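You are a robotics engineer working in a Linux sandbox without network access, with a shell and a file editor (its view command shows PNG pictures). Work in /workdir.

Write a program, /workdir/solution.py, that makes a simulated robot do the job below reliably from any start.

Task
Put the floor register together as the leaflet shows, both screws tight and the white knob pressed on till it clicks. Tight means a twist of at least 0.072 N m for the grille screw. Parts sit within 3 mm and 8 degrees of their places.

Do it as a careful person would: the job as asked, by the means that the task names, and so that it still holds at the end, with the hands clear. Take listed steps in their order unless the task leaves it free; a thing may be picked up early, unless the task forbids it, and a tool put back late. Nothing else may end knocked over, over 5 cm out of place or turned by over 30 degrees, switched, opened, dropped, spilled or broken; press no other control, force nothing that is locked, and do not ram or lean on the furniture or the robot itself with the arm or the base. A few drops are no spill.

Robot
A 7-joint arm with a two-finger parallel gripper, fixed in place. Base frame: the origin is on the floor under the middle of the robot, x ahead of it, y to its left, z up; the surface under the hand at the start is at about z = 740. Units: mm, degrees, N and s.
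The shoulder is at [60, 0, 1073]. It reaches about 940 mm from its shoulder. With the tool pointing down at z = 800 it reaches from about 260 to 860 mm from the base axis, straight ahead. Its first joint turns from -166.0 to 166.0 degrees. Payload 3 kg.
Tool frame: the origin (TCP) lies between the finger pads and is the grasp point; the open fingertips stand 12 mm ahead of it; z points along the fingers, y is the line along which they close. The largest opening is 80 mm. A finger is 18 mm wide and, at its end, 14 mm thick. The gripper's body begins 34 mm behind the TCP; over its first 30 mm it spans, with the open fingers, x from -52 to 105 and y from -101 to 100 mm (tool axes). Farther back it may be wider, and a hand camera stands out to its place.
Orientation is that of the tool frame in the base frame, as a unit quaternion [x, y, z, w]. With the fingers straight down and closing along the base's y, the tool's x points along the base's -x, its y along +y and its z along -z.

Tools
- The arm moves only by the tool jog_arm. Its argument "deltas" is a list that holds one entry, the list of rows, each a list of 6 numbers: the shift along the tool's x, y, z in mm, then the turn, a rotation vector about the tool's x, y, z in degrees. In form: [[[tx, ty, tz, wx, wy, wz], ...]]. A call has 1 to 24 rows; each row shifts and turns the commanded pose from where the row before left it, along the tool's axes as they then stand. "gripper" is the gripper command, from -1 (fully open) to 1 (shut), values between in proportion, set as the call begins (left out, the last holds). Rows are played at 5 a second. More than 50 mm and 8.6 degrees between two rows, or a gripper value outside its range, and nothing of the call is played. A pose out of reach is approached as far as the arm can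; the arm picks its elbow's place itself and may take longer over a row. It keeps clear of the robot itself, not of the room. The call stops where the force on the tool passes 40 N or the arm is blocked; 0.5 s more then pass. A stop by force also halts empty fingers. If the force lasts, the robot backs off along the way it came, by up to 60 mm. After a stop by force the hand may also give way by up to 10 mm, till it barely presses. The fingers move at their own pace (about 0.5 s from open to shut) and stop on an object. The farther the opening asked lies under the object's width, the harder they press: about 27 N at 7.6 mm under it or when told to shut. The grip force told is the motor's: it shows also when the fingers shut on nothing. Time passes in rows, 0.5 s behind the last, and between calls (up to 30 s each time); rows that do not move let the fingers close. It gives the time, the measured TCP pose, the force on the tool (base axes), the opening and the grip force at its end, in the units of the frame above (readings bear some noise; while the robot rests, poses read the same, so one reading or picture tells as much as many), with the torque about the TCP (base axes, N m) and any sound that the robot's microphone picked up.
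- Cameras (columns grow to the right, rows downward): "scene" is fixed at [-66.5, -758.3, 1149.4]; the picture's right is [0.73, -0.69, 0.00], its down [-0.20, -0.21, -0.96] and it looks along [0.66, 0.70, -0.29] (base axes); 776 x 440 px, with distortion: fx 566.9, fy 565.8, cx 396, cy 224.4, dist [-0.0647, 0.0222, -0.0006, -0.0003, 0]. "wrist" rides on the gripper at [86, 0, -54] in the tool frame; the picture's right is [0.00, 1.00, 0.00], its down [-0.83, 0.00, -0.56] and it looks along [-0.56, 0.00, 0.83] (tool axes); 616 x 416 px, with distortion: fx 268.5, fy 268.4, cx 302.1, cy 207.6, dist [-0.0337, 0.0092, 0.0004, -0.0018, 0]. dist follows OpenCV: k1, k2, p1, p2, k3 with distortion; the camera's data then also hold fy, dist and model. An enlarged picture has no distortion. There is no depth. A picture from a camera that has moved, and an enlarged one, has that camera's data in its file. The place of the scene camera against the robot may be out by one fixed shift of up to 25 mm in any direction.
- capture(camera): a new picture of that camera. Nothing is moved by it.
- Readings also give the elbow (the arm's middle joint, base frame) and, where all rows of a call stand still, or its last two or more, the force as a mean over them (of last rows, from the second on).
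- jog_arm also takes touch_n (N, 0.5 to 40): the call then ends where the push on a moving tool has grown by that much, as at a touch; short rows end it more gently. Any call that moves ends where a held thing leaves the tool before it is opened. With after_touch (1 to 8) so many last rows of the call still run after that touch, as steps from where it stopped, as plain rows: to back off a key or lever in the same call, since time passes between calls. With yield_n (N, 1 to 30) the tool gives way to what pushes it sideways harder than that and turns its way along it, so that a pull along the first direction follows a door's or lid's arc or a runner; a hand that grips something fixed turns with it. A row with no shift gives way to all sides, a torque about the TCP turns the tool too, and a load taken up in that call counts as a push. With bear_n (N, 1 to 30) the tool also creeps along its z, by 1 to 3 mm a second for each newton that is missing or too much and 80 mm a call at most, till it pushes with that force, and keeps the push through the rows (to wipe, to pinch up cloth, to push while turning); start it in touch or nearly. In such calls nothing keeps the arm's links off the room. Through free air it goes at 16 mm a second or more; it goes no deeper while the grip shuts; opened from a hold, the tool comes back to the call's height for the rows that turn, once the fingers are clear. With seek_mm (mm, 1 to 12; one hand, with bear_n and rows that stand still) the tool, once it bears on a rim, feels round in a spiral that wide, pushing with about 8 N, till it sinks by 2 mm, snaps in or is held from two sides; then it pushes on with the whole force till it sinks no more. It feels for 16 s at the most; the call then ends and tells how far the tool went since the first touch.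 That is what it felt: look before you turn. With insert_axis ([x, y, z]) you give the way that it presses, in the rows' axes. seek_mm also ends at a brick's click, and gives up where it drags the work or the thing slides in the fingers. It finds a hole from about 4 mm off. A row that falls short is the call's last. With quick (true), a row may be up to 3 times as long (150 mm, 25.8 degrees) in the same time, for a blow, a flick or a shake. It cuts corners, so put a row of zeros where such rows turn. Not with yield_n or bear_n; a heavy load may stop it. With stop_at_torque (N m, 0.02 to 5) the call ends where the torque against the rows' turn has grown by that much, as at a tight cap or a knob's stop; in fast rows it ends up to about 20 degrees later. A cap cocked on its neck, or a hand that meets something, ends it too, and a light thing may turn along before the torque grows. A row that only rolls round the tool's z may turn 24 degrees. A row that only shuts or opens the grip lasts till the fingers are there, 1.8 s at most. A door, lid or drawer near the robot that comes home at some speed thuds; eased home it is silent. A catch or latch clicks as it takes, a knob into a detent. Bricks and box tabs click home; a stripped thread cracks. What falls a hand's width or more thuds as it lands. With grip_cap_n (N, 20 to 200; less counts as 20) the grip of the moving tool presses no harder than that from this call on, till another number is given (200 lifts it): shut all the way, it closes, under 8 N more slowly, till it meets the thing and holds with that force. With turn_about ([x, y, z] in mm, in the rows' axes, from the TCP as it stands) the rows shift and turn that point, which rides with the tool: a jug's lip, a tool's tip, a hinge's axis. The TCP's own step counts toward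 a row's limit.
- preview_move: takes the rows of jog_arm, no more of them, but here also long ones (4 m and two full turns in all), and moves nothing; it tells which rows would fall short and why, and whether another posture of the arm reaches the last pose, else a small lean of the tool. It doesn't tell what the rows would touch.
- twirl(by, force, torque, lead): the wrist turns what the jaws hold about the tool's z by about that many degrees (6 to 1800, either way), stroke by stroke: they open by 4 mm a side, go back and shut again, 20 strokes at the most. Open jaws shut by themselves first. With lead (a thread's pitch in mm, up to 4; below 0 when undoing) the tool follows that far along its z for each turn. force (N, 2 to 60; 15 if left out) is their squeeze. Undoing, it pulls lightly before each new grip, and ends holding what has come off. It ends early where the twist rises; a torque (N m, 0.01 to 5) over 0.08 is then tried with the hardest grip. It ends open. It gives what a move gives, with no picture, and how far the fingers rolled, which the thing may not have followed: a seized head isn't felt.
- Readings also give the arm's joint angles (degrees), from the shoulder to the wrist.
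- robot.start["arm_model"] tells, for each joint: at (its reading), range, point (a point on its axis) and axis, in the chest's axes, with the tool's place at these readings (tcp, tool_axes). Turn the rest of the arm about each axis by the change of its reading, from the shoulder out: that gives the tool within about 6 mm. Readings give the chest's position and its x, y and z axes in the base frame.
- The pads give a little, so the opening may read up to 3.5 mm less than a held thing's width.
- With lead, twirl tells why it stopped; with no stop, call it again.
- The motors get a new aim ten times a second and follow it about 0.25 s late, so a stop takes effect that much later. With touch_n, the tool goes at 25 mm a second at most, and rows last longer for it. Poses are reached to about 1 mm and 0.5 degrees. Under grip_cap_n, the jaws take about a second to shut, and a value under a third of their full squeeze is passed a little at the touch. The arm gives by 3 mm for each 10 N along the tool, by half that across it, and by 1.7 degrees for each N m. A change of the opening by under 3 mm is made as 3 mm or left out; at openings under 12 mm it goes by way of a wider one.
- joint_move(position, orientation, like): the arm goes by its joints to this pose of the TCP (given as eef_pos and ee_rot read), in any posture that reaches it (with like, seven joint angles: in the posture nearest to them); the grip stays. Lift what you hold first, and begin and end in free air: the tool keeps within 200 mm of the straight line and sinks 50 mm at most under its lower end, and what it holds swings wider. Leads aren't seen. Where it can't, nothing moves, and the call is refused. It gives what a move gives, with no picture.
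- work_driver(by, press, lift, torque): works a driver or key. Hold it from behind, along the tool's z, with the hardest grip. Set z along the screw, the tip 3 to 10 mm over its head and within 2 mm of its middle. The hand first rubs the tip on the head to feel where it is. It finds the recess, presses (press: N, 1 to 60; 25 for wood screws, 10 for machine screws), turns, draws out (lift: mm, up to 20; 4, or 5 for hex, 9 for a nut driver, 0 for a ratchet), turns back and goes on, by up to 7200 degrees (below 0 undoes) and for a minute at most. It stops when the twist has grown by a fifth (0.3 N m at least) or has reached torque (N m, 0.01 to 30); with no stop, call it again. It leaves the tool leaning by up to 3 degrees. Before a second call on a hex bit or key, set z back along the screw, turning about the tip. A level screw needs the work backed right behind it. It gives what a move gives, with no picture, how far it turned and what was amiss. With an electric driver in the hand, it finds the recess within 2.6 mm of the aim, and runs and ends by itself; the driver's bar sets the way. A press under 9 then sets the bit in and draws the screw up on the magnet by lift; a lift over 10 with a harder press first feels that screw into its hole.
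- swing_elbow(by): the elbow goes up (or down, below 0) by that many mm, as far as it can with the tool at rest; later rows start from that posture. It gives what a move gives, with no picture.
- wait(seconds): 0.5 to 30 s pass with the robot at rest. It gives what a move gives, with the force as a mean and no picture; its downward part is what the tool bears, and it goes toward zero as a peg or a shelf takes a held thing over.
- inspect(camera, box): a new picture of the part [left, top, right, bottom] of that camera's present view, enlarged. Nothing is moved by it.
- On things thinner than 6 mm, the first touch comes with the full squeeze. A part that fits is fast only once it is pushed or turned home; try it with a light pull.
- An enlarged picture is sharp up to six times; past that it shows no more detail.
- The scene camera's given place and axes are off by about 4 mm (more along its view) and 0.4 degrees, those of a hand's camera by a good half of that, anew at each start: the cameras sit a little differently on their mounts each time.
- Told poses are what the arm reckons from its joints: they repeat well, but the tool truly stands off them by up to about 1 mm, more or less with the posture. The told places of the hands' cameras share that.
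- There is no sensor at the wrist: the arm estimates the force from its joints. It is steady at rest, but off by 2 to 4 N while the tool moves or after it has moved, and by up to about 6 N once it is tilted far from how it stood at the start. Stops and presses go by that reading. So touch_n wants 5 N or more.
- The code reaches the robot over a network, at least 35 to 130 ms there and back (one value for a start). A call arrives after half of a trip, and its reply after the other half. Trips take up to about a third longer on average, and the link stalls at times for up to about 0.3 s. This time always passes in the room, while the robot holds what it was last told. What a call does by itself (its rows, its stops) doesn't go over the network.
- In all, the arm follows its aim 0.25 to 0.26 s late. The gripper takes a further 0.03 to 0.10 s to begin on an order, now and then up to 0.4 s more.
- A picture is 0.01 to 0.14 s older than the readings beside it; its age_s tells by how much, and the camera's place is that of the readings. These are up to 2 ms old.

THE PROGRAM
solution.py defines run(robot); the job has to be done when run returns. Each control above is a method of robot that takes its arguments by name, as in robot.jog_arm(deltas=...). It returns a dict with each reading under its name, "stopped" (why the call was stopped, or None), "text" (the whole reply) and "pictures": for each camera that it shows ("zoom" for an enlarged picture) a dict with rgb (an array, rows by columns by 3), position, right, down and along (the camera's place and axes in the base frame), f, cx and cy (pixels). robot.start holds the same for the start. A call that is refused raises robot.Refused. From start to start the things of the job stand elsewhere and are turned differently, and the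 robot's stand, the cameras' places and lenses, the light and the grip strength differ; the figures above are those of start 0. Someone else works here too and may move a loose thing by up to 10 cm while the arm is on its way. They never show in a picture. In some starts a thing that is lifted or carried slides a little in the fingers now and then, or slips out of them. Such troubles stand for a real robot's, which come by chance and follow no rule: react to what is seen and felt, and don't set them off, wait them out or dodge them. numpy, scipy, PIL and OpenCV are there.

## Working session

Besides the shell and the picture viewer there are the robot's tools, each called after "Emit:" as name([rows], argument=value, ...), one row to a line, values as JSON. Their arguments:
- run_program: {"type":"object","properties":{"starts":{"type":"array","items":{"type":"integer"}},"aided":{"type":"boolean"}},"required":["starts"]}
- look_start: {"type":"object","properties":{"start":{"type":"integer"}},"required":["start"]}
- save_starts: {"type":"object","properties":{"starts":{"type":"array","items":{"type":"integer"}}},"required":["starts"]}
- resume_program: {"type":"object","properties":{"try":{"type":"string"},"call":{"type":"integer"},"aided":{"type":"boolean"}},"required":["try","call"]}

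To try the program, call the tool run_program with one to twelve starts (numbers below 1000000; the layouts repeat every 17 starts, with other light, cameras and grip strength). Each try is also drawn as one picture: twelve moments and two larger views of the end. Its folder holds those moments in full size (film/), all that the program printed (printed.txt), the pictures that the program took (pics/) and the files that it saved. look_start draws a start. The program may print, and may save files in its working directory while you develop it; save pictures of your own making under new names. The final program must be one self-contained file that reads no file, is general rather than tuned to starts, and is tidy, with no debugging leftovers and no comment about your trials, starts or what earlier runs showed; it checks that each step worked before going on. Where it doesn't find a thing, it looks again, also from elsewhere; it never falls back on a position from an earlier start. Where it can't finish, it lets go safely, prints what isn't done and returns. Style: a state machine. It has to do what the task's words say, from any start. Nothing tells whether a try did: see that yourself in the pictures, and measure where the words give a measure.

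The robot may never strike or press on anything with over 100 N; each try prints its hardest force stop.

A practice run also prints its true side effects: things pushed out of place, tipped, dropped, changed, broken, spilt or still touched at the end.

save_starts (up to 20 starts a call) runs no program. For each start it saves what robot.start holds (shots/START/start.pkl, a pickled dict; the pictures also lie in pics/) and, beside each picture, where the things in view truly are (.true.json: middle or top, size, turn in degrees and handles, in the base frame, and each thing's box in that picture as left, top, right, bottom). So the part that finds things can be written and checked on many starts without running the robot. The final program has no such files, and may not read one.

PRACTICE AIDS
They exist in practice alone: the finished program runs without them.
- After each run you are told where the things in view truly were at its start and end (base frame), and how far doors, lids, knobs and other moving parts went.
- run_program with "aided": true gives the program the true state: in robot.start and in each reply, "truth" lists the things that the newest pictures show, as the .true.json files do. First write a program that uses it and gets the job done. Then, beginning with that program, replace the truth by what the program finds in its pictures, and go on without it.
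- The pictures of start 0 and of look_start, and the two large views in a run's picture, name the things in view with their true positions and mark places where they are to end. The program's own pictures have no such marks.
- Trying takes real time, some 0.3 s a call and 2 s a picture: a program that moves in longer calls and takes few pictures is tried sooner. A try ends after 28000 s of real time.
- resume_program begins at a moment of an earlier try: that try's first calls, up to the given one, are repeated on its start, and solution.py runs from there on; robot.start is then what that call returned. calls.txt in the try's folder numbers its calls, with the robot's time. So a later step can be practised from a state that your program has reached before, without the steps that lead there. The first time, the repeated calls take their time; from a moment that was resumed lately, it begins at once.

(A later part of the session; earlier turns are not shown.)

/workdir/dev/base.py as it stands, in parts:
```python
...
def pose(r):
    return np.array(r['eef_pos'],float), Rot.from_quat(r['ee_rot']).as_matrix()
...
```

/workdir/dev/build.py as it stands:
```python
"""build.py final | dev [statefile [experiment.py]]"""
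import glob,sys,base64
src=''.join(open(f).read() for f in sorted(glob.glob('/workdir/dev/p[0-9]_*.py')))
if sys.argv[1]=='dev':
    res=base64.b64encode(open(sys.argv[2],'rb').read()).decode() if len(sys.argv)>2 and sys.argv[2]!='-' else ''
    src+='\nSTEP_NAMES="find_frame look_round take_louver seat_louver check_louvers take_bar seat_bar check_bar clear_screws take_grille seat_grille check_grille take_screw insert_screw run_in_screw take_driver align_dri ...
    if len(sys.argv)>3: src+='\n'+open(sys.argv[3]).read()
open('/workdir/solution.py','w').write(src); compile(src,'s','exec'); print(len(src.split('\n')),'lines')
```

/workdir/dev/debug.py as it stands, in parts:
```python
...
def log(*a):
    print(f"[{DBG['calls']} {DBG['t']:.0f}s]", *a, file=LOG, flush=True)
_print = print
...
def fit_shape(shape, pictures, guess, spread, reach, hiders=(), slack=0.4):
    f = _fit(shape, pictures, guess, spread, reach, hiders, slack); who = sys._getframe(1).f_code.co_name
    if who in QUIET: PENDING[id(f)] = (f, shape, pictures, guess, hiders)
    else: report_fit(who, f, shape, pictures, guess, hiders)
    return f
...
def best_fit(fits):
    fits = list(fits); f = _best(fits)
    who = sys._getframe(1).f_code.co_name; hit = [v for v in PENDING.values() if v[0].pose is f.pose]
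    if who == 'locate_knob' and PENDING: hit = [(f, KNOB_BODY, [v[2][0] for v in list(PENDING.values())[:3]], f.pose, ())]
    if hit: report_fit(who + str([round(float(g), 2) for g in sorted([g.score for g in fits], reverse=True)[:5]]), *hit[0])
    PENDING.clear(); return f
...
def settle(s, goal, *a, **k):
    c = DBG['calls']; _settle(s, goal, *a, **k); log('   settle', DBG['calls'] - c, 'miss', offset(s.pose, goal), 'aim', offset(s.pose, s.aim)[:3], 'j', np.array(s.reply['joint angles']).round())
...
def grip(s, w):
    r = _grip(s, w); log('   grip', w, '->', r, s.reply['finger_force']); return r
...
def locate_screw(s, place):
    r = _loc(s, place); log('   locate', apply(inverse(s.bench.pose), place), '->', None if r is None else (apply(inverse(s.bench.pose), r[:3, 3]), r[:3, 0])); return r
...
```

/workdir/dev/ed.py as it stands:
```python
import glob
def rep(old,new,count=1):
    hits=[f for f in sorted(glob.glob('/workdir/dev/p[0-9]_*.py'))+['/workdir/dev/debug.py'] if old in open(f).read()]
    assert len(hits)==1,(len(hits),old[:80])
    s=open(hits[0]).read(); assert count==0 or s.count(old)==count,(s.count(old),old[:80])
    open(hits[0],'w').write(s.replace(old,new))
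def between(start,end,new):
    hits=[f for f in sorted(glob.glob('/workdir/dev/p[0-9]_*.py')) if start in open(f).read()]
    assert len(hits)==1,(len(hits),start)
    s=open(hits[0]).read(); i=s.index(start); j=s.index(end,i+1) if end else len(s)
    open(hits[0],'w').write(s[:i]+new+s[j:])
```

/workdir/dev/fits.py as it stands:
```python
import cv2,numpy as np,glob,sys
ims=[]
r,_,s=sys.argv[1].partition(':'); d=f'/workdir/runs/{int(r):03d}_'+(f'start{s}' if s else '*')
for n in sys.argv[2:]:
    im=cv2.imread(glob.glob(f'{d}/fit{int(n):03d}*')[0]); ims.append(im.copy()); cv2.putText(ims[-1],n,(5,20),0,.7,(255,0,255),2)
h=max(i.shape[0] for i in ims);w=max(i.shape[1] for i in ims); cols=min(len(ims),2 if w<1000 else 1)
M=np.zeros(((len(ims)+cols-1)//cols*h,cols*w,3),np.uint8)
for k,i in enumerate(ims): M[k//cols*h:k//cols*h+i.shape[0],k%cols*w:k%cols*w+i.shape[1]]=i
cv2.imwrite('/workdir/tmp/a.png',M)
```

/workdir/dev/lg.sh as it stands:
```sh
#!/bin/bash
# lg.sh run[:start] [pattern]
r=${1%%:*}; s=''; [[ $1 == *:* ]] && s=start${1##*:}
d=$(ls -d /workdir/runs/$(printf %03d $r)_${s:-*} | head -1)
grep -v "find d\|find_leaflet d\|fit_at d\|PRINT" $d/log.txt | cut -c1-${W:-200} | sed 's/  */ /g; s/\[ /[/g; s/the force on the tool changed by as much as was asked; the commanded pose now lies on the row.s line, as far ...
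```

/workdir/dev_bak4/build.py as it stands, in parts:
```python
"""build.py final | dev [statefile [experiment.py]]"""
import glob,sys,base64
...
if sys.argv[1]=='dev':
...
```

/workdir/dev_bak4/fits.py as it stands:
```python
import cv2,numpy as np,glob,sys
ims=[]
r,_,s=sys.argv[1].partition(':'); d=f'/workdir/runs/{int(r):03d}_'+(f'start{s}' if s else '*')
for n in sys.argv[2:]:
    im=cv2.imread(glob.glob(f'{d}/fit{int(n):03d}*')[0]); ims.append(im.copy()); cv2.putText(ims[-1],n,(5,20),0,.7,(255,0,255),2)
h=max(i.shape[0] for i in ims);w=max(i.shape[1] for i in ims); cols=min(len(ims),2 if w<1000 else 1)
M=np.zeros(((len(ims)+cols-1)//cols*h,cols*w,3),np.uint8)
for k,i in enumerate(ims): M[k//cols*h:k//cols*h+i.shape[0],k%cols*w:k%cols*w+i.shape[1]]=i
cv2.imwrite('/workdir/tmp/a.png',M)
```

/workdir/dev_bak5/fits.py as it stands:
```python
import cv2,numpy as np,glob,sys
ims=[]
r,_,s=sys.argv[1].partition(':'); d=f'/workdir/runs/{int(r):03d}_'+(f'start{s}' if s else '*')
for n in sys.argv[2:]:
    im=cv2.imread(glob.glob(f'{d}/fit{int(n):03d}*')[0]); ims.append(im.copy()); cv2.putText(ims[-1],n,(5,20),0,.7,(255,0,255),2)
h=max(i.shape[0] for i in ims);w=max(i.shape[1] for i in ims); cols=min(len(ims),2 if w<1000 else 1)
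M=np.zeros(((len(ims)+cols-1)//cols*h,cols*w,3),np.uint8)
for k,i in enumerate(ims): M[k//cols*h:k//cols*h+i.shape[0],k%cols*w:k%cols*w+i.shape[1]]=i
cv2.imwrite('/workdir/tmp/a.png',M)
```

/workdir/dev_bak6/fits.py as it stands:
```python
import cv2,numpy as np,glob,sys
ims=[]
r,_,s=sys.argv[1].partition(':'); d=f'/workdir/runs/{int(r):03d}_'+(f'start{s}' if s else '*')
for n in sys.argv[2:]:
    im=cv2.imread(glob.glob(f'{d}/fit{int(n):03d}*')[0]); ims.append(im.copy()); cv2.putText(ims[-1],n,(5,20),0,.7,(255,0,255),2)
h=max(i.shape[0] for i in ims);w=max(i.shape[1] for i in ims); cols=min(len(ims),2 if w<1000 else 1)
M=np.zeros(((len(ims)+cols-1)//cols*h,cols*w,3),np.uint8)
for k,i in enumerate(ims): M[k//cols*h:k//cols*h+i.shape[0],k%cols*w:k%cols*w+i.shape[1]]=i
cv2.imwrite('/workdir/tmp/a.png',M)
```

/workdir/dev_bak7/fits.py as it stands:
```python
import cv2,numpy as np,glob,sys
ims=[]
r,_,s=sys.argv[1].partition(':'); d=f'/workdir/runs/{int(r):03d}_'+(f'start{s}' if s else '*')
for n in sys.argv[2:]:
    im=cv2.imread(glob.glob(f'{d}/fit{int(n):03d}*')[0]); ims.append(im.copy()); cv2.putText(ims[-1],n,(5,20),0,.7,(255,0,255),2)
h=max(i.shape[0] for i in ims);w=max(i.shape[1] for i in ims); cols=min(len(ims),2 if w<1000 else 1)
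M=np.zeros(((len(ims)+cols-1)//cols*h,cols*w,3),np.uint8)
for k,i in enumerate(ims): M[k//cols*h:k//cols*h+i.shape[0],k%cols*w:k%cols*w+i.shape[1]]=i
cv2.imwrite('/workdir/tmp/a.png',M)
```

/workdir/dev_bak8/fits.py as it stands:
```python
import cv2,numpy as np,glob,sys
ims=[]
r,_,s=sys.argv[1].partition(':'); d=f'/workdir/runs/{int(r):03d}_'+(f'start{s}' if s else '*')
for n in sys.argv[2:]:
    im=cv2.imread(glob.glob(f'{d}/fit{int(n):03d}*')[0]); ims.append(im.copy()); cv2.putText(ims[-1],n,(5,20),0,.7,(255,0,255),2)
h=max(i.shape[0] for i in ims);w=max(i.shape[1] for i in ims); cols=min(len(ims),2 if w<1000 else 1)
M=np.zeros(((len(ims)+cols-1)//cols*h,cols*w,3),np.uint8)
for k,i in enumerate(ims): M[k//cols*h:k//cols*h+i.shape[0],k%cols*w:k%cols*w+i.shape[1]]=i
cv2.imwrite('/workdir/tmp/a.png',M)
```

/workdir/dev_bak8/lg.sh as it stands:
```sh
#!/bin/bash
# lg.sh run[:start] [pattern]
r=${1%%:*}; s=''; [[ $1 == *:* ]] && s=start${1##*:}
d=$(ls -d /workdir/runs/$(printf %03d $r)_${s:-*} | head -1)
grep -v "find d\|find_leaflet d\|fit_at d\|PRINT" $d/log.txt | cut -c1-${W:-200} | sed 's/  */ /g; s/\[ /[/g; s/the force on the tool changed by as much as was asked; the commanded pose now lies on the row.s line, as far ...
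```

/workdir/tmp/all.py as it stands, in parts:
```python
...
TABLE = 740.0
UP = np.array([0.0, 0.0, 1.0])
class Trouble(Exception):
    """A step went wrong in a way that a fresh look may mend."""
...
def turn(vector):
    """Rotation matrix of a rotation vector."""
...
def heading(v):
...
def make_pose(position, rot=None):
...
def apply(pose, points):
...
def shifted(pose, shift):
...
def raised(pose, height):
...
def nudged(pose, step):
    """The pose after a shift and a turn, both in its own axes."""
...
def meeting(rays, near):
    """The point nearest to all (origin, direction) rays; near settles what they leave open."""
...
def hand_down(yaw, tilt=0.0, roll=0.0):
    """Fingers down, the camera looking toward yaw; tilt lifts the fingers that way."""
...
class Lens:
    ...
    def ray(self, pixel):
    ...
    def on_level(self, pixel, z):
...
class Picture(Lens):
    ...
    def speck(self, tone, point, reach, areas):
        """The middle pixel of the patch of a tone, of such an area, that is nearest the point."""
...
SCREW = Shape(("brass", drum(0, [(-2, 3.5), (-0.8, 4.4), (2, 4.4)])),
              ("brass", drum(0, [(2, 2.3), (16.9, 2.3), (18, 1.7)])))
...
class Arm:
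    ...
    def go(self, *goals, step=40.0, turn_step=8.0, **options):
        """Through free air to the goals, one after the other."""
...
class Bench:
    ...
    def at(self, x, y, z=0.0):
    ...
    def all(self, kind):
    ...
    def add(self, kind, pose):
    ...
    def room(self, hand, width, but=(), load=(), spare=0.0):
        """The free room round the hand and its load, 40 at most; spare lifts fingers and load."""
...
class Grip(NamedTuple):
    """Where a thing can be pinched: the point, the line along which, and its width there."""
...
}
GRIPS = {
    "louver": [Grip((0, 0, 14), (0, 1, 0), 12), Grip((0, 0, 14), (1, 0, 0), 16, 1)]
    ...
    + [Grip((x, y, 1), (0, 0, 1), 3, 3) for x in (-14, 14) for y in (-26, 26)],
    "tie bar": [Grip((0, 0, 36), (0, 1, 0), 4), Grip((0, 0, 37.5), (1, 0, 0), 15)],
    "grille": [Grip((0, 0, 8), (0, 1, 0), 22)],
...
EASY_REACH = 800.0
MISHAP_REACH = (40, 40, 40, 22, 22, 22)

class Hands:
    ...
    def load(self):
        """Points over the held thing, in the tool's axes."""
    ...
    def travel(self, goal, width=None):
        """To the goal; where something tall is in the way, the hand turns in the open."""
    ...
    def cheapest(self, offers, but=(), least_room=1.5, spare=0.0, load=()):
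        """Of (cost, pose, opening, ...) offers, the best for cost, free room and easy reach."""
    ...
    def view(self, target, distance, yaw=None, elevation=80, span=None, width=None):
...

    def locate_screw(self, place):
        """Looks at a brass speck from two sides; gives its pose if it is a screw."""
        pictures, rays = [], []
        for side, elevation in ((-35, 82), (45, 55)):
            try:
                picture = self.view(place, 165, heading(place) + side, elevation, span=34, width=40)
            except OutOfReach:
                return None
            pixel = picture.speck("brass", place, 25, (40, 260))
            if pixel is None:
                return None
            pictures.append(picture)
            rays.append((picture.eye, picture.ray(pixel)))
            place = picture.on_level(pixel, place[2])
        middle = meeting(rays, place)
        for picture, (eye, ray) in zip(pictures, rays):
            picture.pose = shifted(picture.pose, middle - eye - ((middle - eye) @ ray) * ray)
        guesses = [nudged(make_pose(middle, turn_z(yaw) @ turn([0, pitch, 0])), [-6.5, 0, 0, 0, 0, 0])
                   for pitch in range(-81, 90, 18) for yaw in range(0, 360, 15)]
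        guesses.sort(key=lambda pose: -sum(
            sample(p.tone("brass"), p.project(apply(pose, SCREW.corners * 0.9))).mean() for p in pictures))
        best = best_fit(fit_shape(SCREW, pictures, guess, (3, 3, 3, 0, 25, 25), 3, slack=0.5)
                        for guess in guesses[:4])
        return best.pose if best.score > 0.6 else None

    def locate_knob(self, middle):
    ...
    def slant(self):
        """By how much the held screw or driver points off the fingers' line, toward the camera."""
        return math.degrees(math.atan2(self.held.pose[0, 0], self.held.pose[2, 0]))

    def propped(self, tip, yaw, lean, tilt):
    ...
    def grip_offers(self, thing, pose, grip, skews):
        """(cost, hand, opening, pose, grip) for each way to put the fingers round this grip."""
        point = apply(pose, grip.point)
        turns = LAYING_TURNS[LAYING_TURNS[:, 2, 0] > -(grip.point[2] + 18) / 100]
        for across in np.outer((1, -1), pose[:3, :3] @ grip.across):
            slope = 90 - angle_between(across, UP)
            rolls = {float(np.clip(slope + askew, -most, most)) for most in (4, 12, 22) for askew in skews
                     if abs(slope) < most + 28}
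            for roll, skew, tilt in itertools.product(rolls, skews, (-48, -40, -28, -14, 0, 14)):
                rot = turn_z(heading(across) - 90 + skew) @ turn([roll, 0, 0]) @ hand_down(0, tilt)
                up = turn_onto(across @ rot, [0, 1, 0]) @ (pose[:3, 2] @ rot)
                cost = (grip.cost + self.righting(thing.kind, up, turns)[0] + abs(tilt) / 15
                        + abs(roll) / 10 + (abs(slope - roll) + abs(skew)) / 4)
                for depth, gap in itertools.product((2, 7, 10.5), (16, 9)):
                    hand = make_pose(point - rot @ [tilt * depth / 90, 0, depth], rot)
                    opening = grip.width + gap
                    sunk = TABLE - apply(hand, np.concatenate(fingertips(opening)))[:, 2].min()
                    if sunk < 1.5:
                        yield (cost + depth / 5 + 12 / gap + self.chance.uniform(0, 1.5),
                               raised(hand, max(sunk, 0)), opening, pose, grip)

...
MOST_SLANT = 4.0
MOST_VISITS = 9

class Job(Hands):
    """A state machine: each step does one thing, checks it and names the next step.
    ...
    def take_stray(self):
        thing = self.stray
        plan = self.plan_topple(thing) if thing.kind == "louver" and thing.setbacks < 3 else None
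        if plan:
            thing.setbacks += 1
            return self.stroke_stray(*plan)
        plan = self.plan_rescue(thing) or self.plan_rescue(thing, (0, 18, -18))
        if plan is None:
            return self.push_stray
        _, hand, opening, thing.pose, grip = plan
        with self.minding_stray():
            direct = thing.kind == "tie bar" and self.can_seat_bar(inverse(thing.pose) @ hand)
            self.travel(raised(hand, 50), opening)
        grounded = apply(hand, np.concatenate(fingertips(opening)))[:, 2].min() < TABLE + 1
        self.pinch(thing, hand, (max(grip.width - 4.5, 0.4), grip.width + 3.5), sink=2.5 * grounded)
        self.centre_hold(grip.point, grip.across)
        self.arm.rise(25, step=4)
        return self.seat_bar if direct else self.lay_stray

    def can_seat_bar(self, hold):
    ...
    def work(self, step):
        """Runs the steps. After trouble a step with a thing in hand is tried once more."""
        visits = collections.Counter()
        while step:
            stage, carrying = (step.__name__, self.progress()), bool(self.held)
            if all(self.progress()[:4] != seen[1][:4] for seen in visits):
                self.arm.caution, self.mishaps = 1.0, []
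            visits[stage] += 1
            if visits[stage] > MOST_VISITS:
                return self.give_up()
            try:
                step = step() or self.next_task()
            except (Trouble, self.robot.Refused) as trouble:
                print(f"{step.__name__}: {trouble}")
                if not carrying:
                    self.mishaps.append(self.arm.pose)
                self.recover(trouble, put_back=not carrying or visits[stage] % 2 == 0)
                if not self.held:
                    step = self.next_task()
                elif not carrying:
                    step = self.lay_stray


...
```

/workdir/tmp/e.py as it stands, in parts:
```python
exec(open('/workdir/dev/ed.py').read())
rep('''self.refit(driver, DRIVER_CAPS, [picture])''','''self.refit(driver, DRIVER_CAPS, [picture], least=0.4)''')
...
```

```bash
cd /workdir && cat runs/04[468]_*/log.txt runs/05[0-3]_*/log.txt | grep "SCREW locate_screw" | sed 's/.*score \([0-9.]*\) .*at \[ *\([-0-9.]*\) *\([-0-9.]*\) *\([-0-9.]*\).*/\1 \4/' | awk '{b=int($1*20)/20; z=($2>765)?"hi":"lo"; c[b" "z]++} END{for(k in c) print k, c[k]}' | sort -n | tr '\n' ';'; echo; grep "SCREW locate_screw" runs/04[468]_*/log.txt runs/05[0-3]_*/log.txt | grep "score 0.[67]" | sed 's/fit#//; s/SCREW locate_screw.*score/score/; s/.log.txt//; s/runs.//' | cut -c1-110
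```

```text
0.3 hi 1;0.35 hi 7;0.4 hi 7;0.4 lo 4;0.45 hi 15;0.45 lo 3;0.5 hi 11;0.5 lo 3;0.55 hi 3;0.55 lo 11;0.6 hi 4;0.6 lo 2;0.65 lo 5;0.7 lo 4;0.8 lo 4;0.85 lo 16;0.9 lo 52;0.95 lo 184;1 lo 28;
044_start139:[229 388s]   65 score 0.71 n 237 at [ 271.49 -187.54  744.95] -6.7
044_start147:[324 538s]   91 score 0.65 n 267 at [ 284.16 -218.67  755.79] 151.8
046_start149:[285 497s]   79 score 0.68 n 227 at [599.88 318.79 744.04] -102.0
046_start156:[245 419s]   81 score 0.70 n 239 at [ 270.95 -186.93  745.48] -56.6
048_start164:[1143 1852s]   190 score 0.62 n 172 at [ 607.45 -189.44  747.42] -65.2
052_start187:[353 622s]   89 score 0.65 n 245 at [ 491.72 -101.75  738.63] -96.0
053_start205:[449 875s]   94 score 0.62 n 325 at [519.49  35.29 804.99] 179.9
053_start205:[485 934s]   97 score 0.64 n 329 at [514.02  31.71 805.33] 1.2
053_start205:[528 1007s]   101 score 0.62 n 250 at [512.18  26.85 778.31] -0.6
053_start205:[578 1093s]   105 score 0.64 n 300 at [519.63  35.33 805.75] 179.6
053_start205:[853 1544s]   122 score 0.62 n 280 at [ 528.68 -257.81  741.6 ] 173.2
053_start205:[870 1574s]   124 score 0.74 n 266 at [ 527.37 -256.59  744.81] 168.3
053_start205:[876 1582s]   125 score 0.74 n 264 at [ 527.59 -257.01  744.39] 168.1
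053_start207:[620 1180s]   122 score 0.68 n 165 at [ 271.43 -188.43  741.54] 144.4
053_start207:[626 1188s]   123 score 0.67 n 161 at [ 271.72 -188.8   739.43] 144.0
```

```bash
cd /workdir && python3 dev/fits.py 53:205 91 122 125 && python3 -c "
from PIL import Image
a=Image.open('tmp/a.png'); a.resize((a.width*2//3,a.height*2//3)).save('tmp/a.png')"; grep "SCREW locate_screw" runs/04[468]_*/log.txt runs/05[0-3]_*/log.txt | grep "score 0.[45]" | grep " 7[3-5][0-9]\." | sed 's/fit#//; s/SCREW locate_screw.*score/score/; s/.log.txt//; s/runs.//' | cut -c1-110
```

```text
046_start157:[383 654s]   88 score 0.53 n 214 at [672.12 260.37 743.16] -144.4
046_start157:[447 757s]   93 score 0.47 n 217 at [620.88  64.73 758.64] 7.5
046_start157:[485 826s]   99 score 0.44 n 213 at [619.46  65.26 758.08] 5.2
046_start157:[522 888s]   103 score 0.44 n 231 at [634.82  65.23 756.16] 174.0
046_start157:[598 1015s]   111 score 0.43 n 223 at [634.65  65.68 755.38] 178.7
046_start157:[636 1079s]   115 score 0.47 n 217 at [621.07  65.05 757.23] 7.1
048_start164:[396 776s]   169 score 0.53 n 159 at [ 528.27 -160.93  741.52] 179.4
048_start164:[750 1285s]   180 score 0.57 n 171 at [ 607.65 -189.49  746.29] -64.6
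048_start164:[1149 1864s]   191 score 0.57 n 278 at [ 618.5  -204.85  757.59] 135.6
048_start164:[1190 1928s]   192 score 0.57 n 250 at [ 516.04 -167.22  754.66] 40.8
048_start164:[1315 2105s]   196 score 0.59 n 168 at [ 608.2  -190.32  747.49] -66.7
053_start205:[398 794s]   91 score 0.54 n 292 at [ 528.69 -256.24  743.39] -178.2
053_start205:[413 817s]   92 score 0.55 n 290 at [ 528.69 -256.17  742.68] -178.4
053_start205:[649 1213s]   111 score 0.56 n 277 at [ 528.86 -257.81  741.43] 172.8
053_start205:[709 1301s]   112 score 0.55 n 292 at [ 528.47 -256.    743.29] -178.4
053_start205:[720 1318s]   113 score 0.56 n 293 at [ 528.48 -256.31  743.01] -178.6
053_start205:[731 1336s]   114 score 0.56 n 294 at [ 528.72 -256.24  742.74] -178.6
053_start205:[859 1556s]   123 score 0.55 n 294 at [ 528.48 -256.11  743.38] -178.2
```

View /workdir/tmp/a.png

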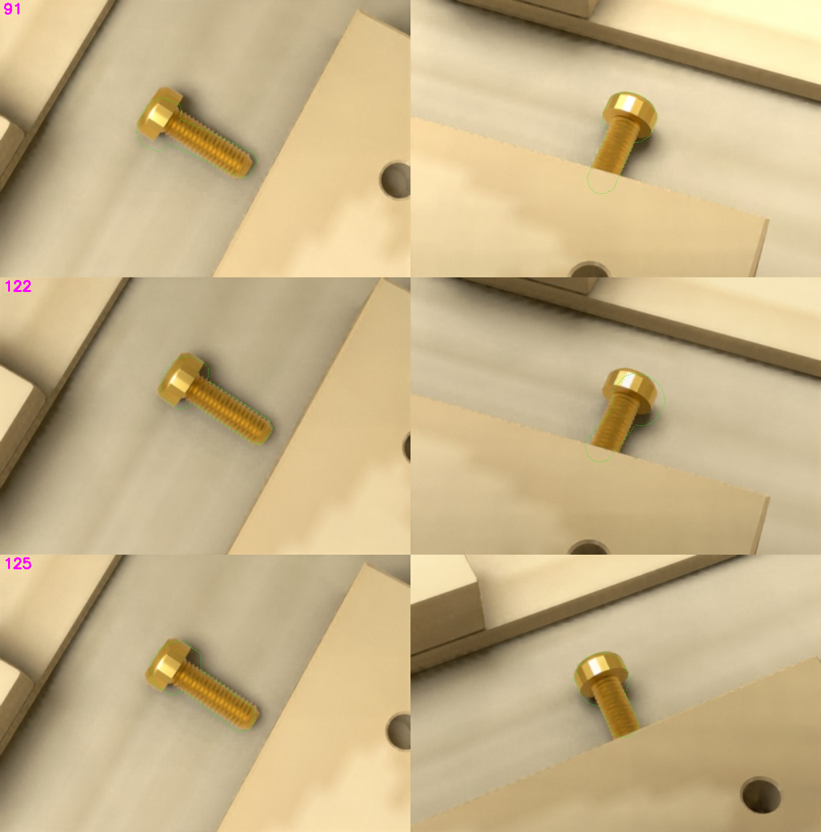

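```bash
cd /workdir && grep -n "def best_fit" -B12 -A6 dev/p1_vision.py | head -60; cat dev/p0_base.py | sed -n 1,128p
```

```text
248-        trust = np.clip(falls / 0.3 - 0.2, 0, 1) * 200 / max(len(gaps), 50)
249-        change = np.zeros(len(free))
250-        for width in (0.6, 0.4, 0.25, 0.25):
251-            weights = trust / (1 + ((gaps - slopes @ change) / (near * width)) ** 2) ** 2
252-            stiff = spread[free] ** -2
253-            change = np.linalg.solve((slopes.T * weights) @ slopes + np.diag(stiff),
254-                                     slopes.T @ (weights * gaps) - stiff * step[free])
255-        step[free] += change
256-        met = (np.abs(gaps - slopes @ change) < 1) & (falls > 0.12)
257-    return Fit(nudged(guess, step), float(met.mean()), len(met))
258-
259-
260:def best_fit(fits):
261-    return max(fits, key=lambda fit: fit.score, default=Fit(None, 0.0, 0))
262-
263-
264-def fit_by_sight_lines(shape, pictures, guess):
265-    """Shifts a small shape to where the lines of sight meet along which each picture shows it."""
266-    fits = [fit_shape(shape, [picture], guess, (4, 4, 4, 0, 0, 0), 6, slack=0.3) for picture in pictures]
"""Assembles a floor register: louvers, tie bar, grille, two screws and the slide knob.

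All lengths are mm and all angles degrees. Poses are 4x4 matrices; a part's pose has its origin
under the part's middle and x along the register's length.
"""
import collections
import contextlib
import functools
import itertools
import math
from typing import NamedTuple

import cv2
import numpy as np
from scipy.spatial.transform import Rotation

TABLE = 740.0
UP = np.array([0.0, 0.0, 1.0])


class Trouble(Exception):
    """A step went wrong in a way that a fresh look may mend."""


class OutOfReach(Trouble):
    """The arm fell short of a pose."""


# ---------------------------------------------------------------- geometry

def unit(v):
    v = np.asarray(v, float)
    return v / np.maximum(np.linalg.norm(v, axis=-1, keepdims=True), 1e-9)


def wrap(angle, period=360.0):
    return (angle + period / 2) % period - period / 2


def turn(vector):
    """Rotation matrix of a rotation vector."""
    return cv2.Rodrigues(np.radians(np.asarray(vector, float)))[0]


def turn_vector(rot):
    return Rotation.from_matrix(rot).as_rotvec(degrees=True)


def turn_z(angle):
    return turn([0, 0, angle])


def turn_onto(a, b):
    """The shortest rotation that takes direction a to direction b."""
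    a, b = unit(a), unit(b)
    axis = np.cross(a, b)
    if np.linalg.norm(axis) < 1e-8:
        axis = np.cross(a, [0.6, 0.8, 0.0])
    return turn(unit(axis) * angle_between(a, b))


def angle_between(a, b):
    return math.degrees(math.acos(np.clip(unit(a) @ unit(b), -1, 1)))


def heading(v):
    return math.degrees(math.atan2(v[1], v[0]))


def make_pose(position, rot=None):
    pose = np.eye(4)
    pose[:3, 3] = position
    if rot is not None:
        pose[:3, :3] = rot
    return pose


def flat_pose(x, y, yaw, z=TABLE):
    return make_pose([x, y, z], turn_z(yaw))


def inverse(pose):
    return make_pose(-pose[:3, :3].T @ pose[:3, 3], pose[:3, :3].T)


def apply(pose, points):
    return np.asarray(points, float) @ pose[:3, :3].T + pose[:3, 3]


def shifted(pose, shift):
    return make_pose(pose[:3, 3] + shift, pose[:3, :3])


def raised(pose, height):
    return shifted(pose, height * UP)


def nudged(pose, step):
    """The pose after a shift and a turn, both in its own axes."""
    return pose @ make_pose(step[:3], turn(step[3:6]))


def offset(pose, other):
    """The step that nudges pose to other."""
    relative = inverse(pose) @ other
    return np.r_[relative[:3, 3], turn_vector(relative[:3, :3])]


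def yaw_of(pose):
    return heading(pose[:3, 0])


def meeting(rays, near):
    """The point nearest to all (origin, direction) rays; near settles what they leave open."""
    across = [np.eye(3) - np.outer(ray, ray) for _, ray in rays]
    return np.linalg.solve(sum(across) + 1e-3 * np.eye(3),
                           sum(a @ eye for a, (eye, _) in zip(across, rays)) + 1e-3 * near)


def hand_down(yaw, tilt=0.0, roll=0.0):
    """Fingers down, the camera looking toward yaw; tilt lifts the fingers that way."""
    return turn_z(yaw) @ turn([0, -tilt, 0]) @ turn([roll, 0, 0]) @ np.diag([-1.0, 1.0, -1.0])


def hand_yaw(pose):
    """The hand's yaw, unwrapped as the last joint reaches it."""
    middle = heading(pose[:3, 3]) + 45
    return middle + wrap(heading(pose[:3, 1]) - 90 - middle)
```

```bash
cd /workdir && cat > tmp/e1.py <<'EOF'
exec(open('/workdir/dev/ed.py').read())
between('''    def locate_screw(self, place):''','''        middle = meeting(rays, place)
''','''    def locate_screw(self, place):
        """The pose of the brass speck at this place, if it is a screw; a side view may be blocked."""
        fits = []
        for side in (45, -85, 140):
            with contextlib.suppress(OutOfReach):
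                fits.append(self.fit_screw(place, side))
                if not 0.45 < fits[-1].score < 0.72:
                    break
        best = best_fit(fits)
        # Inside the register the end of a louver's rod looks much like a screw.
        return best.pose if best.score > (0.72 if best.score and best.pose[2, 3] > TABLE + 25 else 0.6) else None

    def fit_screw(self, place, side):
        pictures, rays = [], []
        for aside, elevation in ((-35, 82), (side, 55)):
            picture = self.view(place, 165, heading(place) + aside, elevation, span=34, width=40)
            pixel = picture.speck("brass", place, 25, (40, 260))
            if pixel is None:
                return best_fit([])
            pictures.append(picture)
            rays.append((picture.eye, picture.ray(pixel)))
            place = picture.on_level(pixel, place[2])
''')
rep('''        best = best_fit(fit_shape(SCREW, pictures, guess, (3, 3, 3, 0, 25, 25), 3, slack=0.5)
                        for guess in guesses[:4])
        return best.pose if best.score > 0.6 else None
''','''        return best_fit(fit_shape(SCREW, pictures, guess, (3, 3, 3, 0, 25, 25), 3, slack=0.5)
                        for guess in guesses[:4])
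''')
rep('''MISHAP_REACH = (40, 40, 40, 22, 22, 22)''','''MISHAP_REACH = (40, 40, 40, 22, 22, 35)''')
rep('''                    self.mishaps.append(self.arm.pose)
''','''                    self.mishaps.append(self.arm.pose)
                    if not isinstance(trouble, OutOfReach):
                        self.mishaps.append(nudged(self.arm.pose, [0, 0, 0, 0, 0, 180]))
''')
rep('MOST_VISITS = 9','MOST_VISITS = 14')
rep('''    "tie bar": [Grip((0, 0, 36), (0, 1, 0), 4), Grip((0, 0, 37.5), (1, 0, 0), 15)],''',
'''    "tie bar": [Grip((0, 0, 36), (0, 1, 0), 4), TAB_EDGES],''')
rep('''GRIPS = {''','''TAB_EDGES = Grip((0, 0, 37.5), (1, 0, 0), 15)
GRIPS = {''')
rep('''        point = apply(pose, grip.point)
        turns =''','''        point = apply(pose, grip.point)
        if point[2] < TABLE + 5:
            point[2] = TABLE + 2
        turns =''')
rep('''                cost = (grip.cost + self.righting(thing.kind, up, turns)[0] + abs(tilt) / 15
                        + abs(roll) / 10 + (abs(slope - roll) + abs(skew)) / 4)
''','''                righting = self.righting(thing.kind, up, turns)[0]
                if grip is TAB_EDGES and -95 < slant_of(-up) < 66:
                    righting = min(righting, 2 + abs(slant_of(-up)) / 30)
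                cost = (grip.cost + righting + abs(tilt) / 15 + abs(roll) / 10
                        + (abs(slope - roll) + abs(skew)) / 4)
''')
rep('''def hand_yaw(pose):''','''def slant_of(direction):
    """By how much a direction in the tool's axes points off the fingers' line, toward the camera."""
    return math.degrees(math.atan2(direction[0], direction[2]))


def hand_yaw(pose):''')
rep('''        """By how much the held screw or driver points off the fingers' line, toward the camera."""
        return math.degrees(math.atan2(self.held.pose[0, 0], self.held.pose[2, 0]))
''','''        """The slant of the held screw or driver."""
        return slant_of(self.held.pose[:3, 0])
''')
rep('''        return self.seat_bar if direct else self.lay_stray
''','''        return self.seat_bar if direct else self.swing_bar if grip is TAB_EDGES else self.lay_stray

    def swing_bar(self):
        """Brushes a bar held by its tab's edges against a side of the frame until it hangs plumb."""
        arm, hold, reach = self.arm, self.held.pose, TAB_EDGES.point[2]
        slant, tab = slant_of(-hold[:3, 2]), apply(hold, TAB_EDGES.point)
        if abs(slant) < 10:
            return self.lay_stray
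        offers = []
        for side, share in itertools.product((-1, 1), (1, 0.85, 0.7)):
            outward, tilt = side * self.bench.pose[:3, 1], share * np.clip(slant, -46, 22)
            yaw = heading(outward * slant)
            first = reach * math.sin(math.radians(abs(slant - tilt))) + 14
            stroke = [make_pose(self.bench.at(0, side * (55 + gap), level) - rot @ tab, rot) for gap, level, rot
                      in ((first, 66, hand_down(yaw, tilt)), (3.5, 69, hand_down(yaw, tilt)), (3.5, 69, hand_down(yaw)))]
            strain = max(map(arm.strain, stroke))
            if strain < 1 and all(self.bench.room(hand, 16) > 2 for hand in stroke):
                offers.append((6 * strain ** 2 + 10 * (1 - share), stroke[0], 16, stroke, outward))
        plan = self.cheapest(offers, load=self.load())
        if plan is None:
            raise Trouble("no room to swing the tie bar")
        stroke, outward = plan[3:]
        self.travel(raised(stroke[0], 25))
        arm.settle(stroke[0], (1, 1, 1), touch_n=15)
        arm.go(*stroke[1:], step=2.5, turn_step=3, touch_n=25)
        self.held.pose = make_pose(tab, turn([0, math.copysign(2, slant) - slant, 0])) @ make_pose(-tab) @ hold
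        arm.go(shifted(arm.aim, 10 * outward), shifted(arm.aim, 12 * outward + 30 * UP), step=5)
        return self.lay_stray
''')
EOF
python3 tmp/e1.py && sed -i 's/push_stray lay_stray clear_slot/push_stray lay_stray clear_slot swing_bar/' dev/build.py && python3 dev/build.py dev && python3 dev/lint.py | grep -v "unused local\|undefined log"; cat dev/debug.py | tail -90
```

```text
2822 lines
used once: []
unknown attrs: {'TONES'}
long lines 12 of 2665
    return f
_best = best_fit
def best_fit(fits):
    fits = list(fits); f = _best(fits)
    who = sys._getframe(1).f_code.co_name; hit = [v for v in PENDING.values() if v[0].pose is f.pose]
    if who == 'locate_knob' and PENDING: hit = [(f, KNOB_BODY, [v[2][0] for v in list(PENDING.values())[:3]], f.pose, ())]
    if hit: report_fit(who + str([round(float(g), 2) for g in sorted([g.score for g in fits], reverse=True)[:5]]), *hit[0])
    PENDING.clear(); return f
QUIET = ('<genexpr>', 'fit_at', 'locate_knob', 'fit_by_sight_lines')
_lk = Hands.locate_knob
def locate_knob(s, place):
    r = _lk(s, place); B = inverse(s.bench.pose); log('   locate_knob', apply(B, place), '->', None if r is None else (apply(B, r[:3, 3]), (B @ r)[:3, 2])); return r
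Hands.locate_knob = locate_knob
_settle = Arm.settle
def settle(s, goal, *a, **k):
    c = DBG['calls']; _settle(s, goal, *a, **k); log('   settle', DBG['calls'] - c, 'miss', offset(s.pose, goal), 'aim', offset(s.pose, s.aim)[:3], 'j', np.array(s.reply['joint angles']).round())
Arm.settle = settle
_feel = Arm.feel
def feel(s, shift, *a, **k):
    r = _feel(s, shift, *a, **k); log('   feel', np.array(shift), r, 'h', round(s.height, 2), 'aim', offset(s.pose, s.aim)[:3], 'F', s.reply['ft_force']); return r
Arm.feel = feel
_grip = Arm.grip
def grip(s, w):
    r = _grip(s, w); log('   grip', w, '->', r, s.reply['finger_force']); return r
Arm.grip = grip
_check = Hands.check_hold
def check_hold(s, *a, **k):
    _check(s, *a, **k); log('   held', s.held.kind, s.held.pose[:3, 3], 'x', s.held.pose[:3, 0] * 57.3, 'y', s.held.pose[:3, 1] * 57.3)
Hands.check_hold = check_hold
_loc = Job.locate_screw
def locate_screw(s, place):
    r = _loc(s, place); log('   locate', apply(inverse(s.bench.pose), place), '->', None if r is None else (apply(inverse(s.bench.pose), r[:3, 3]), r[:3, 0])); return r
Job.locate_screw = locate_screw
_search = Hands.search
def search(s, kind, place):
    r = _search(s, kind, place); B = inverse(s.bench.pose)
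    log('SEARCH', kind, apply(B, place), '->', None if r is None else (apply(B, r[:3, 3]), 'x', (B @ r)[:3, 0], 'z', (B @ r)[:3, 2]),
        [(apply(B, t.get('centre', t.get('top'))), t.get('yaw')) for t in DBG['truth'] if kind in t['name'] and np.linalg.norm((np.array(t.get('centre', t.get('top'))) - (place if r is None else r[:3, 3]))[:2]) < 120]); return r
Hands.search = search
_survey = Hands.survey
def survey(s):
    _survey(s); log('SURVEY', [(t.kind, *apply(inverse(s.bench.pose), t.place)[:2].round().astype(int).tolist(), round(wrap(yaw_of(t.pose) - yaw_of(s.bench.pose)))) for t in s.bench.things[2:]])
Hands.survey = survey
class Keep(pickle.Pickler):
    def persistent_id(s, o): return (id(o), o.kind, o.pose.tolist()) if isinstance(o, Thing) else None
class Unkeep(pickle.Unpickler):
    def persistent_load(s, p): return vars(s).setdefault('things', {}).setdefault(p[0], Thing(p[1], np.array(p[2])))
def snapshot(job, name):
    cam = {k: v for k, v in vars(job.camera).items() if k not in ('robot', 'arm')}
    cam['shot'] = {k: (v if k != 'rgb' else v.shape) for k, v in cam['shot'].items()}
    st = {k: v for k, v in vars(job).items() if k not in ('robot', 'arm', 'camera', 'bench')}
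    bench = job.bench and (job.bench.pose, job.bench.things)
    with open(f"state{DBG['calls']}.pkl", 'wb') as f:
        Keep(f).dump(dict(step=name, cam=cam, st=st, bench=bench, aim=job.arm.aim, shoulder=job.arm.shoulder, calls=DBG['calls'], new=1))
def wrap_step(name):
    f = getattr(Job, name)
    def step(job):
        log('STEP', name); DBG['step'] = name; DBG['job'] = job; snapshot(job, name)
        try: return f(job)
        except Trouble as e: log('TROUBLE', name, e); raise
    step.__name__ = name; setattr(Job, name, step)
for _n in STEP_NAMES:
    if hasattr(Job, _n): wrap_step(_n)
_run = run
def restore(robot, S):
    job = Job.__new__(Job); job.robot = robot
    job.arm = Arm.__new__(Arm); job.arm.robot = robot; job.arm.sounds = []; job.arm.caution = 1.0; job.arm.take(robot.start); job.arm.aim = S['aim']; job.arm.shoulder = S['shoulder']; job.arm.wrist_range = (-209, 119)
    job.camera = Camera.__new__(Camera); vars(job.camera).update(S['cam'], robot=robot, arm=job.arm); job.camera.shot['rgb'] = np.zeros(job.camera.shot['rgb'], np.uint8)
    vars(job).update(FRESH); vars(job).update(S['st'])
    job.bench = Bench(S['bench'][0]); job.bench.things = S['bench'][1]
    DBG['calls'] = S['calls']
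    return job
def run(robot):
    robot = Spy(robot); t0 = time.time()
    try:
        if RESUME:
            S = Unkeep(io.BytesIO(base64.b64decode(RESUME))).load(); job = restore(robot, S)
            if 'experiment' in globals(): experiment(job)
            else: job.work(getattr(job, S['step'])); print('undone', job.undone())
        else: _run(robot)
    except Exception:
        log(traceback.format_exc()); _print(traceback.format_exc()[-900:])
    _print(f"calls {DBG['calls']} pics {DBG['pics']} sim {DBG['t']:.0f}s real {time.time() - t0:.0f}s cpu {time.process_time():.0f}s")
_take = Camera.take
TAKES = []
def take(s, *a, **k):
    p = _take(s, *a, **k)
    TAKES.append(dict(call=DBG['calls'], pose=p.pose, tint=p.tint, hiders=p.hiders, hand=s.arm.pose, width=s.arm.width, mount=s.mount, who=sys._getframe(1).f_code.co_name, step=DBG.get('step')))
    pickle.dump(TAKES, open('takes.pkl', 'wb')); return p
Camera.take = take
```

```bash
cd /workdir && for s in 197 198 202 204; do echo == $s; W=170 dev/lg.sh 53:$s "STEP take_stray\|SEARCH tie\|injected" | head -4; done; cat dev/xa.py; grep -n "INJECT" -A28 dev/debug.py | sed -n 1,60p
```

```text
== 197
[187 317s] jog_arm {} -> the held thing left the tool (injected) [558.5 -170.6 897.9] F [-0.6 -1. -2.7] w 0.0 
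[187 317s] TROUBLE seat_bar the arm stopped: the held thing left the tool (injected)
[207 350s] SEARCH tie bar [269.33 14.71 120.22] -> (array([267.78, 20.61, 5.49]), 'x', array([-0.46, -0.89, 0.04]), 'z', array([-0.89, 0.46, -0.03])) []
[207 350s] STEP take_stray
== 198
[196 329s] jog_arm {} -> the held thing left the tool (injected) [419.8 -357.1 860.9] F [0.4 1.4 0.8] w 0.0 
[196 329s] TROUBLE seat_bar the arm stopped: the held thing left the tool (injected)
[216 361s] SEARCH tie bar [105.73 5.4 84.4 ] -> (array([107.61, 6.62, 52.89]), 'x', array([0.71, -0.7 , -0. ]), 'z', array([0.69, 0.7 , 0.17])) []
[216 361s] STEP take_stray
== 202
[366 650s] jog_arm {} -> the held thing left the tool (injected) [575.1 -279.9 822.9] F [0.4 1.1 -2.3] w 0.0 
[366 650s] TROUBLE seat_bar the arm stopped: the held thing left the tool (injected)
[386 685s] SEARCH tie bar [330.36 30.91 46.4 ] -> (array([332.88, 22.9 , 10.84]), 'x', array([0.83, 0.55, -0.08]), 'z', array([0.56, -0.81, 0.2 ])) []
[386 685s] STEP take_stray
== 204
[195 347s] jog_arm {} -> the held thing left the tool (injected) [718.3 -313.1 823.8] F [2.1 0.9 3.5] w 0.0 
[195 347s] TROUBLE seat_bar the arm stopped: the held thing left the tool (injected)
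[215 382s] SEARCH tie bar [363.24 124.04 47. ] -> (array([364.21, 114.78, 10.13]), 'x', array([0.91, 0.41, 0.06]), 'z', array([0.41, -0.91, -0.01])) []
[215 382s] STEP take_stray
INJECT = {'louver': (0.6, 3, 480)}; WILD = 0.7
def _stop(job): log('END'); _print('END OK'); job.done.add('stop')
_stop.__name__ = 'stop'; Job.take_bar = _stop
_next = Job.next_task
Job.next_task = lambda job: None if 'stop' in job.done else _next(job)
7:INJECT = {}; WILD = 0
8-INJ = dict(held=None, left=None, rng=np.random.default_rng())
9-def inject(f, kw):
10-    job = DBG.get('job'); held = job and job.held
11:    if not held or not INJECT: return None
12-    if held is not INJ['held']:
13:        p, most, far = INJECT.get(held.kind, (0, 0, 0))
14-        INJ.update(held=held, left=INJ['rng'].uniform(15, far) if most > 0 and INJ['rng'].random() < p else None)
15-    if INJ['left'] is None or 'touch_n' in kw or 'gripper' in kw: return None
16-    rows = kw['deltas'][0]; run = np.cumsum(np.linalg.norm(np.array(rows)[:, :3], axis=1))
17-    if run[-1] < INJ['left']: INJ['left'] -= run[-1]; return None
18-    f(deltas=[rows[:int(np.argmax(run >= INJ['left'])) + 1]]); INJ['left'] = None
19-    g = INJ['rng']
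20-    if g.random() < WILD:
21-        r = f(deltas=[[[0] * 6] * 2]); R = Rotation.from_quat(r['ee_rot']).as_matrix(); w = g.uniform(-1, 1, 3) * [45, 40, 0]
22-        f(deltas=[[[*(R.T @ UP * g.uniform(25, 40)), 0, 0, 0]] * 2 + [[0, 0, 0, *(w / 8)]] * 8]); DBG['calls'] += 2; log('WILD', w)
23:    p, most, far = INJECT[held.kind]; INJECT[held.kind] = (p, most - 1, far)
24-    f(deltas=[[[0] * 6] * 3], gripper=1 - (job.arm.width + 14) / 40); r = f(deltas=[[[0] * 6] * 3], gripper=1.0); DBG['calls'] += 2
25-    return dict(r, stopped='the held thing left the tool (injected)')
26-class Spy:
27-    def __init__(s, r): s.r = r; s.start = r.start; s.Refused = r.Refused
28-    def __getattr__(s, name):
29-        f = getattr(s.r, name)
30-        def call(**kw):
31-            r = (inject(f, kw) if name == 'jog_arm' else None) or f(**kw); DBG['calls'] += 1; DBG['t'] = r.get('time_s', DBG['t'])
32-            if name in ('capture', 'inspect'): DBG['pics'] += 1
33-            if r.get('truth'): DBG['truth'] = r['truth']
34-            if r.get('stopped') or r.get('heard') or name in ('twirl', 'work_driver'):
35-                log('   ', name, {k: v for k, v in kw.items() if k != 'deltas'}, '->', r.get('stopped'), r.get('heard') or '', np.array(r['eef_pos']), 'F', np.array(r['ft_force']), 'w', r['grip_width'], r['text'].split('time_s')[0][:400] + ' ... ' + ' | '.join(l for l in r['text'].split('\n')[1:] if l.split(':')[0] not in ('eef_pos', 'ee_rot', 'ft_force', 'grip_width', 'elbow', 'chest position', 'chest axes')) if name != 'jog_arm' else '')
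36-            return r
37-        return call
38-LOG = open('log.txt', 'w')
39-def log(*a):
40-    print(f"[{DBG['calls']} {DBG['t']:.0f}s]", *a, file=LOG, flush=True)
41-_print = print
42-def print(*a, **k):
43-    if 'file' in k: return _print(*a, **k)
44-    _print(*a); log('PRINT', *a)
45-_fit = fit_shape
46-PENDING = {}
47-def report_fit(who, f, shape, pictures, guess, hiders):
48-    name = next((k for k, v in globals().items() if v is shape), '?')
49-    DBG['n'] += 1
50-    log(f"  fit#{DBG['n']} {name} {who} d", offset(guess, f.pose), f'score {f.score:.2f} n {f.count} at', f.pose[:3, 3], f'{yaw_of(f.pose):.1f}')
51-    if who not in ('find', 'find_leaflet', '<listcomp>'):
```

```bash
cd /workdir && cat > dev/xc.py <<'EOF'
def _stop(job): log('END'); _print('END OK'); job.done.add('stop')
_stop.__name__ = 'stop'; Job.clear_screws = _stop
_next = Job.next_task
Job.next_task = lambda job: None if 'stop' in job.done else _next(job)
EOF
python3 dev/build.py dev runs/053_start197/state207.pkl dev/xc.py; sed -n 205,209p runs/053_start197/calls.txt | cut -c1-150
```

```text
2827 lines
205 349.4 s jog_arm
206 350.5 s wait
207 350.5 s inspect
208 356.7 s jog_arm
209 357.8 s jog_arm
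```

Emit:
resume_program(try="053_start197", call=207)

```text
start 197: the program ran to its end; ended at 1445 s after 512 calls; force stops 0; side effects: none; picture: runs/054_start197/film.png
truly, at the start (base frame, mm): louver middle [402.0, 328.0, 750.0], turned -83.0 degrees; louver middle [481.0, 446.0, 750.0], turned -88.0 degrees; louver middle [524.0, 583.0, 750.0], turned -133.0 degrees; louver middle [352.0, 441.0, 750.0], turned 143.0 degrees; louver middle [511.0, 342.0, 750.0], turned 25.0 degrees; louver middle [362.0, 583.0, 750.0], turned 64.0 degrees; louver middle [643.0, 354.0, 750.0], turned -156.0 degrees; tie bar middle [566.0, -289.0, 772.0], turned -81.0 degrees; floor grille middle [397.0, 87.0, 745.0], turned -90.0 degrees; grille screw middle [642.0, -244.0, 743.0], turned -99.0 degrees; grille screw middle [658.0, -354.0, 743.0], turned -17.0 degrees; slide knob middle [754.0, -251.0, 749.0], turned -102.0 degrees; leaflet middle [753.0, 15.0, 873.0], turned -89.0 degrees; register frame middle [545.0, 100.0, 768.0], turned -90.0 degrees; screw block middle [490.0, -190.0, 749.0], turned -90.0 degrees; slotted block middle [566.0, -289.0, 749.0], turned -81.0 degrees
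truly, at the end (base frame, mm): louver middle [546.0, 142.0, 762.0], turned -90.0 degrees; louver middle [545.0, 226.0, 762.0], turned -90.0 degrees; louver middle [546.0, 184.0, 762.0], turned -90.0 degrees; louver middle [546.0, -26.0, 762.0], turned -90.0 degrees; louver middle [546.0, 57.0, 762.0], turned -90.0 degrees; louver middle [546.0, 16.0, 762.0], turned -90.0 degrees; louver middle [545.0, 99.0, 762.0], turned -90.0 degrees; tie bar middle [401.0, 326.0, 742.0], turned 178.0 degrees; floor grille middle [397.0, 87.0, 745.0], turned -90.0 degrees; grille screw middle [642.0, -244.0, 743.0], turned -99.0 degrees; grille screw middle [658.0, -354.0, 743.0], turned -17.0 degrees; slide knob middle [754.0, -251.0, 749.0], turned -102.0 degrees; register frame middle [546.0, 100.0, 768.0], turned -90.0 degrees
swing_bar: the arm stopped: stopped in row 20: the held thing left the tool; the commanded pose is now the measured one
take_stray: the fingers missed the tie bar
undone ['the tie bar', 'the grille', 'the knob', '2 screws to put in', 'the tie bar to find or put in its place']
calls 719 pics 84 sim 1444s real 1035s cpu 95s
```

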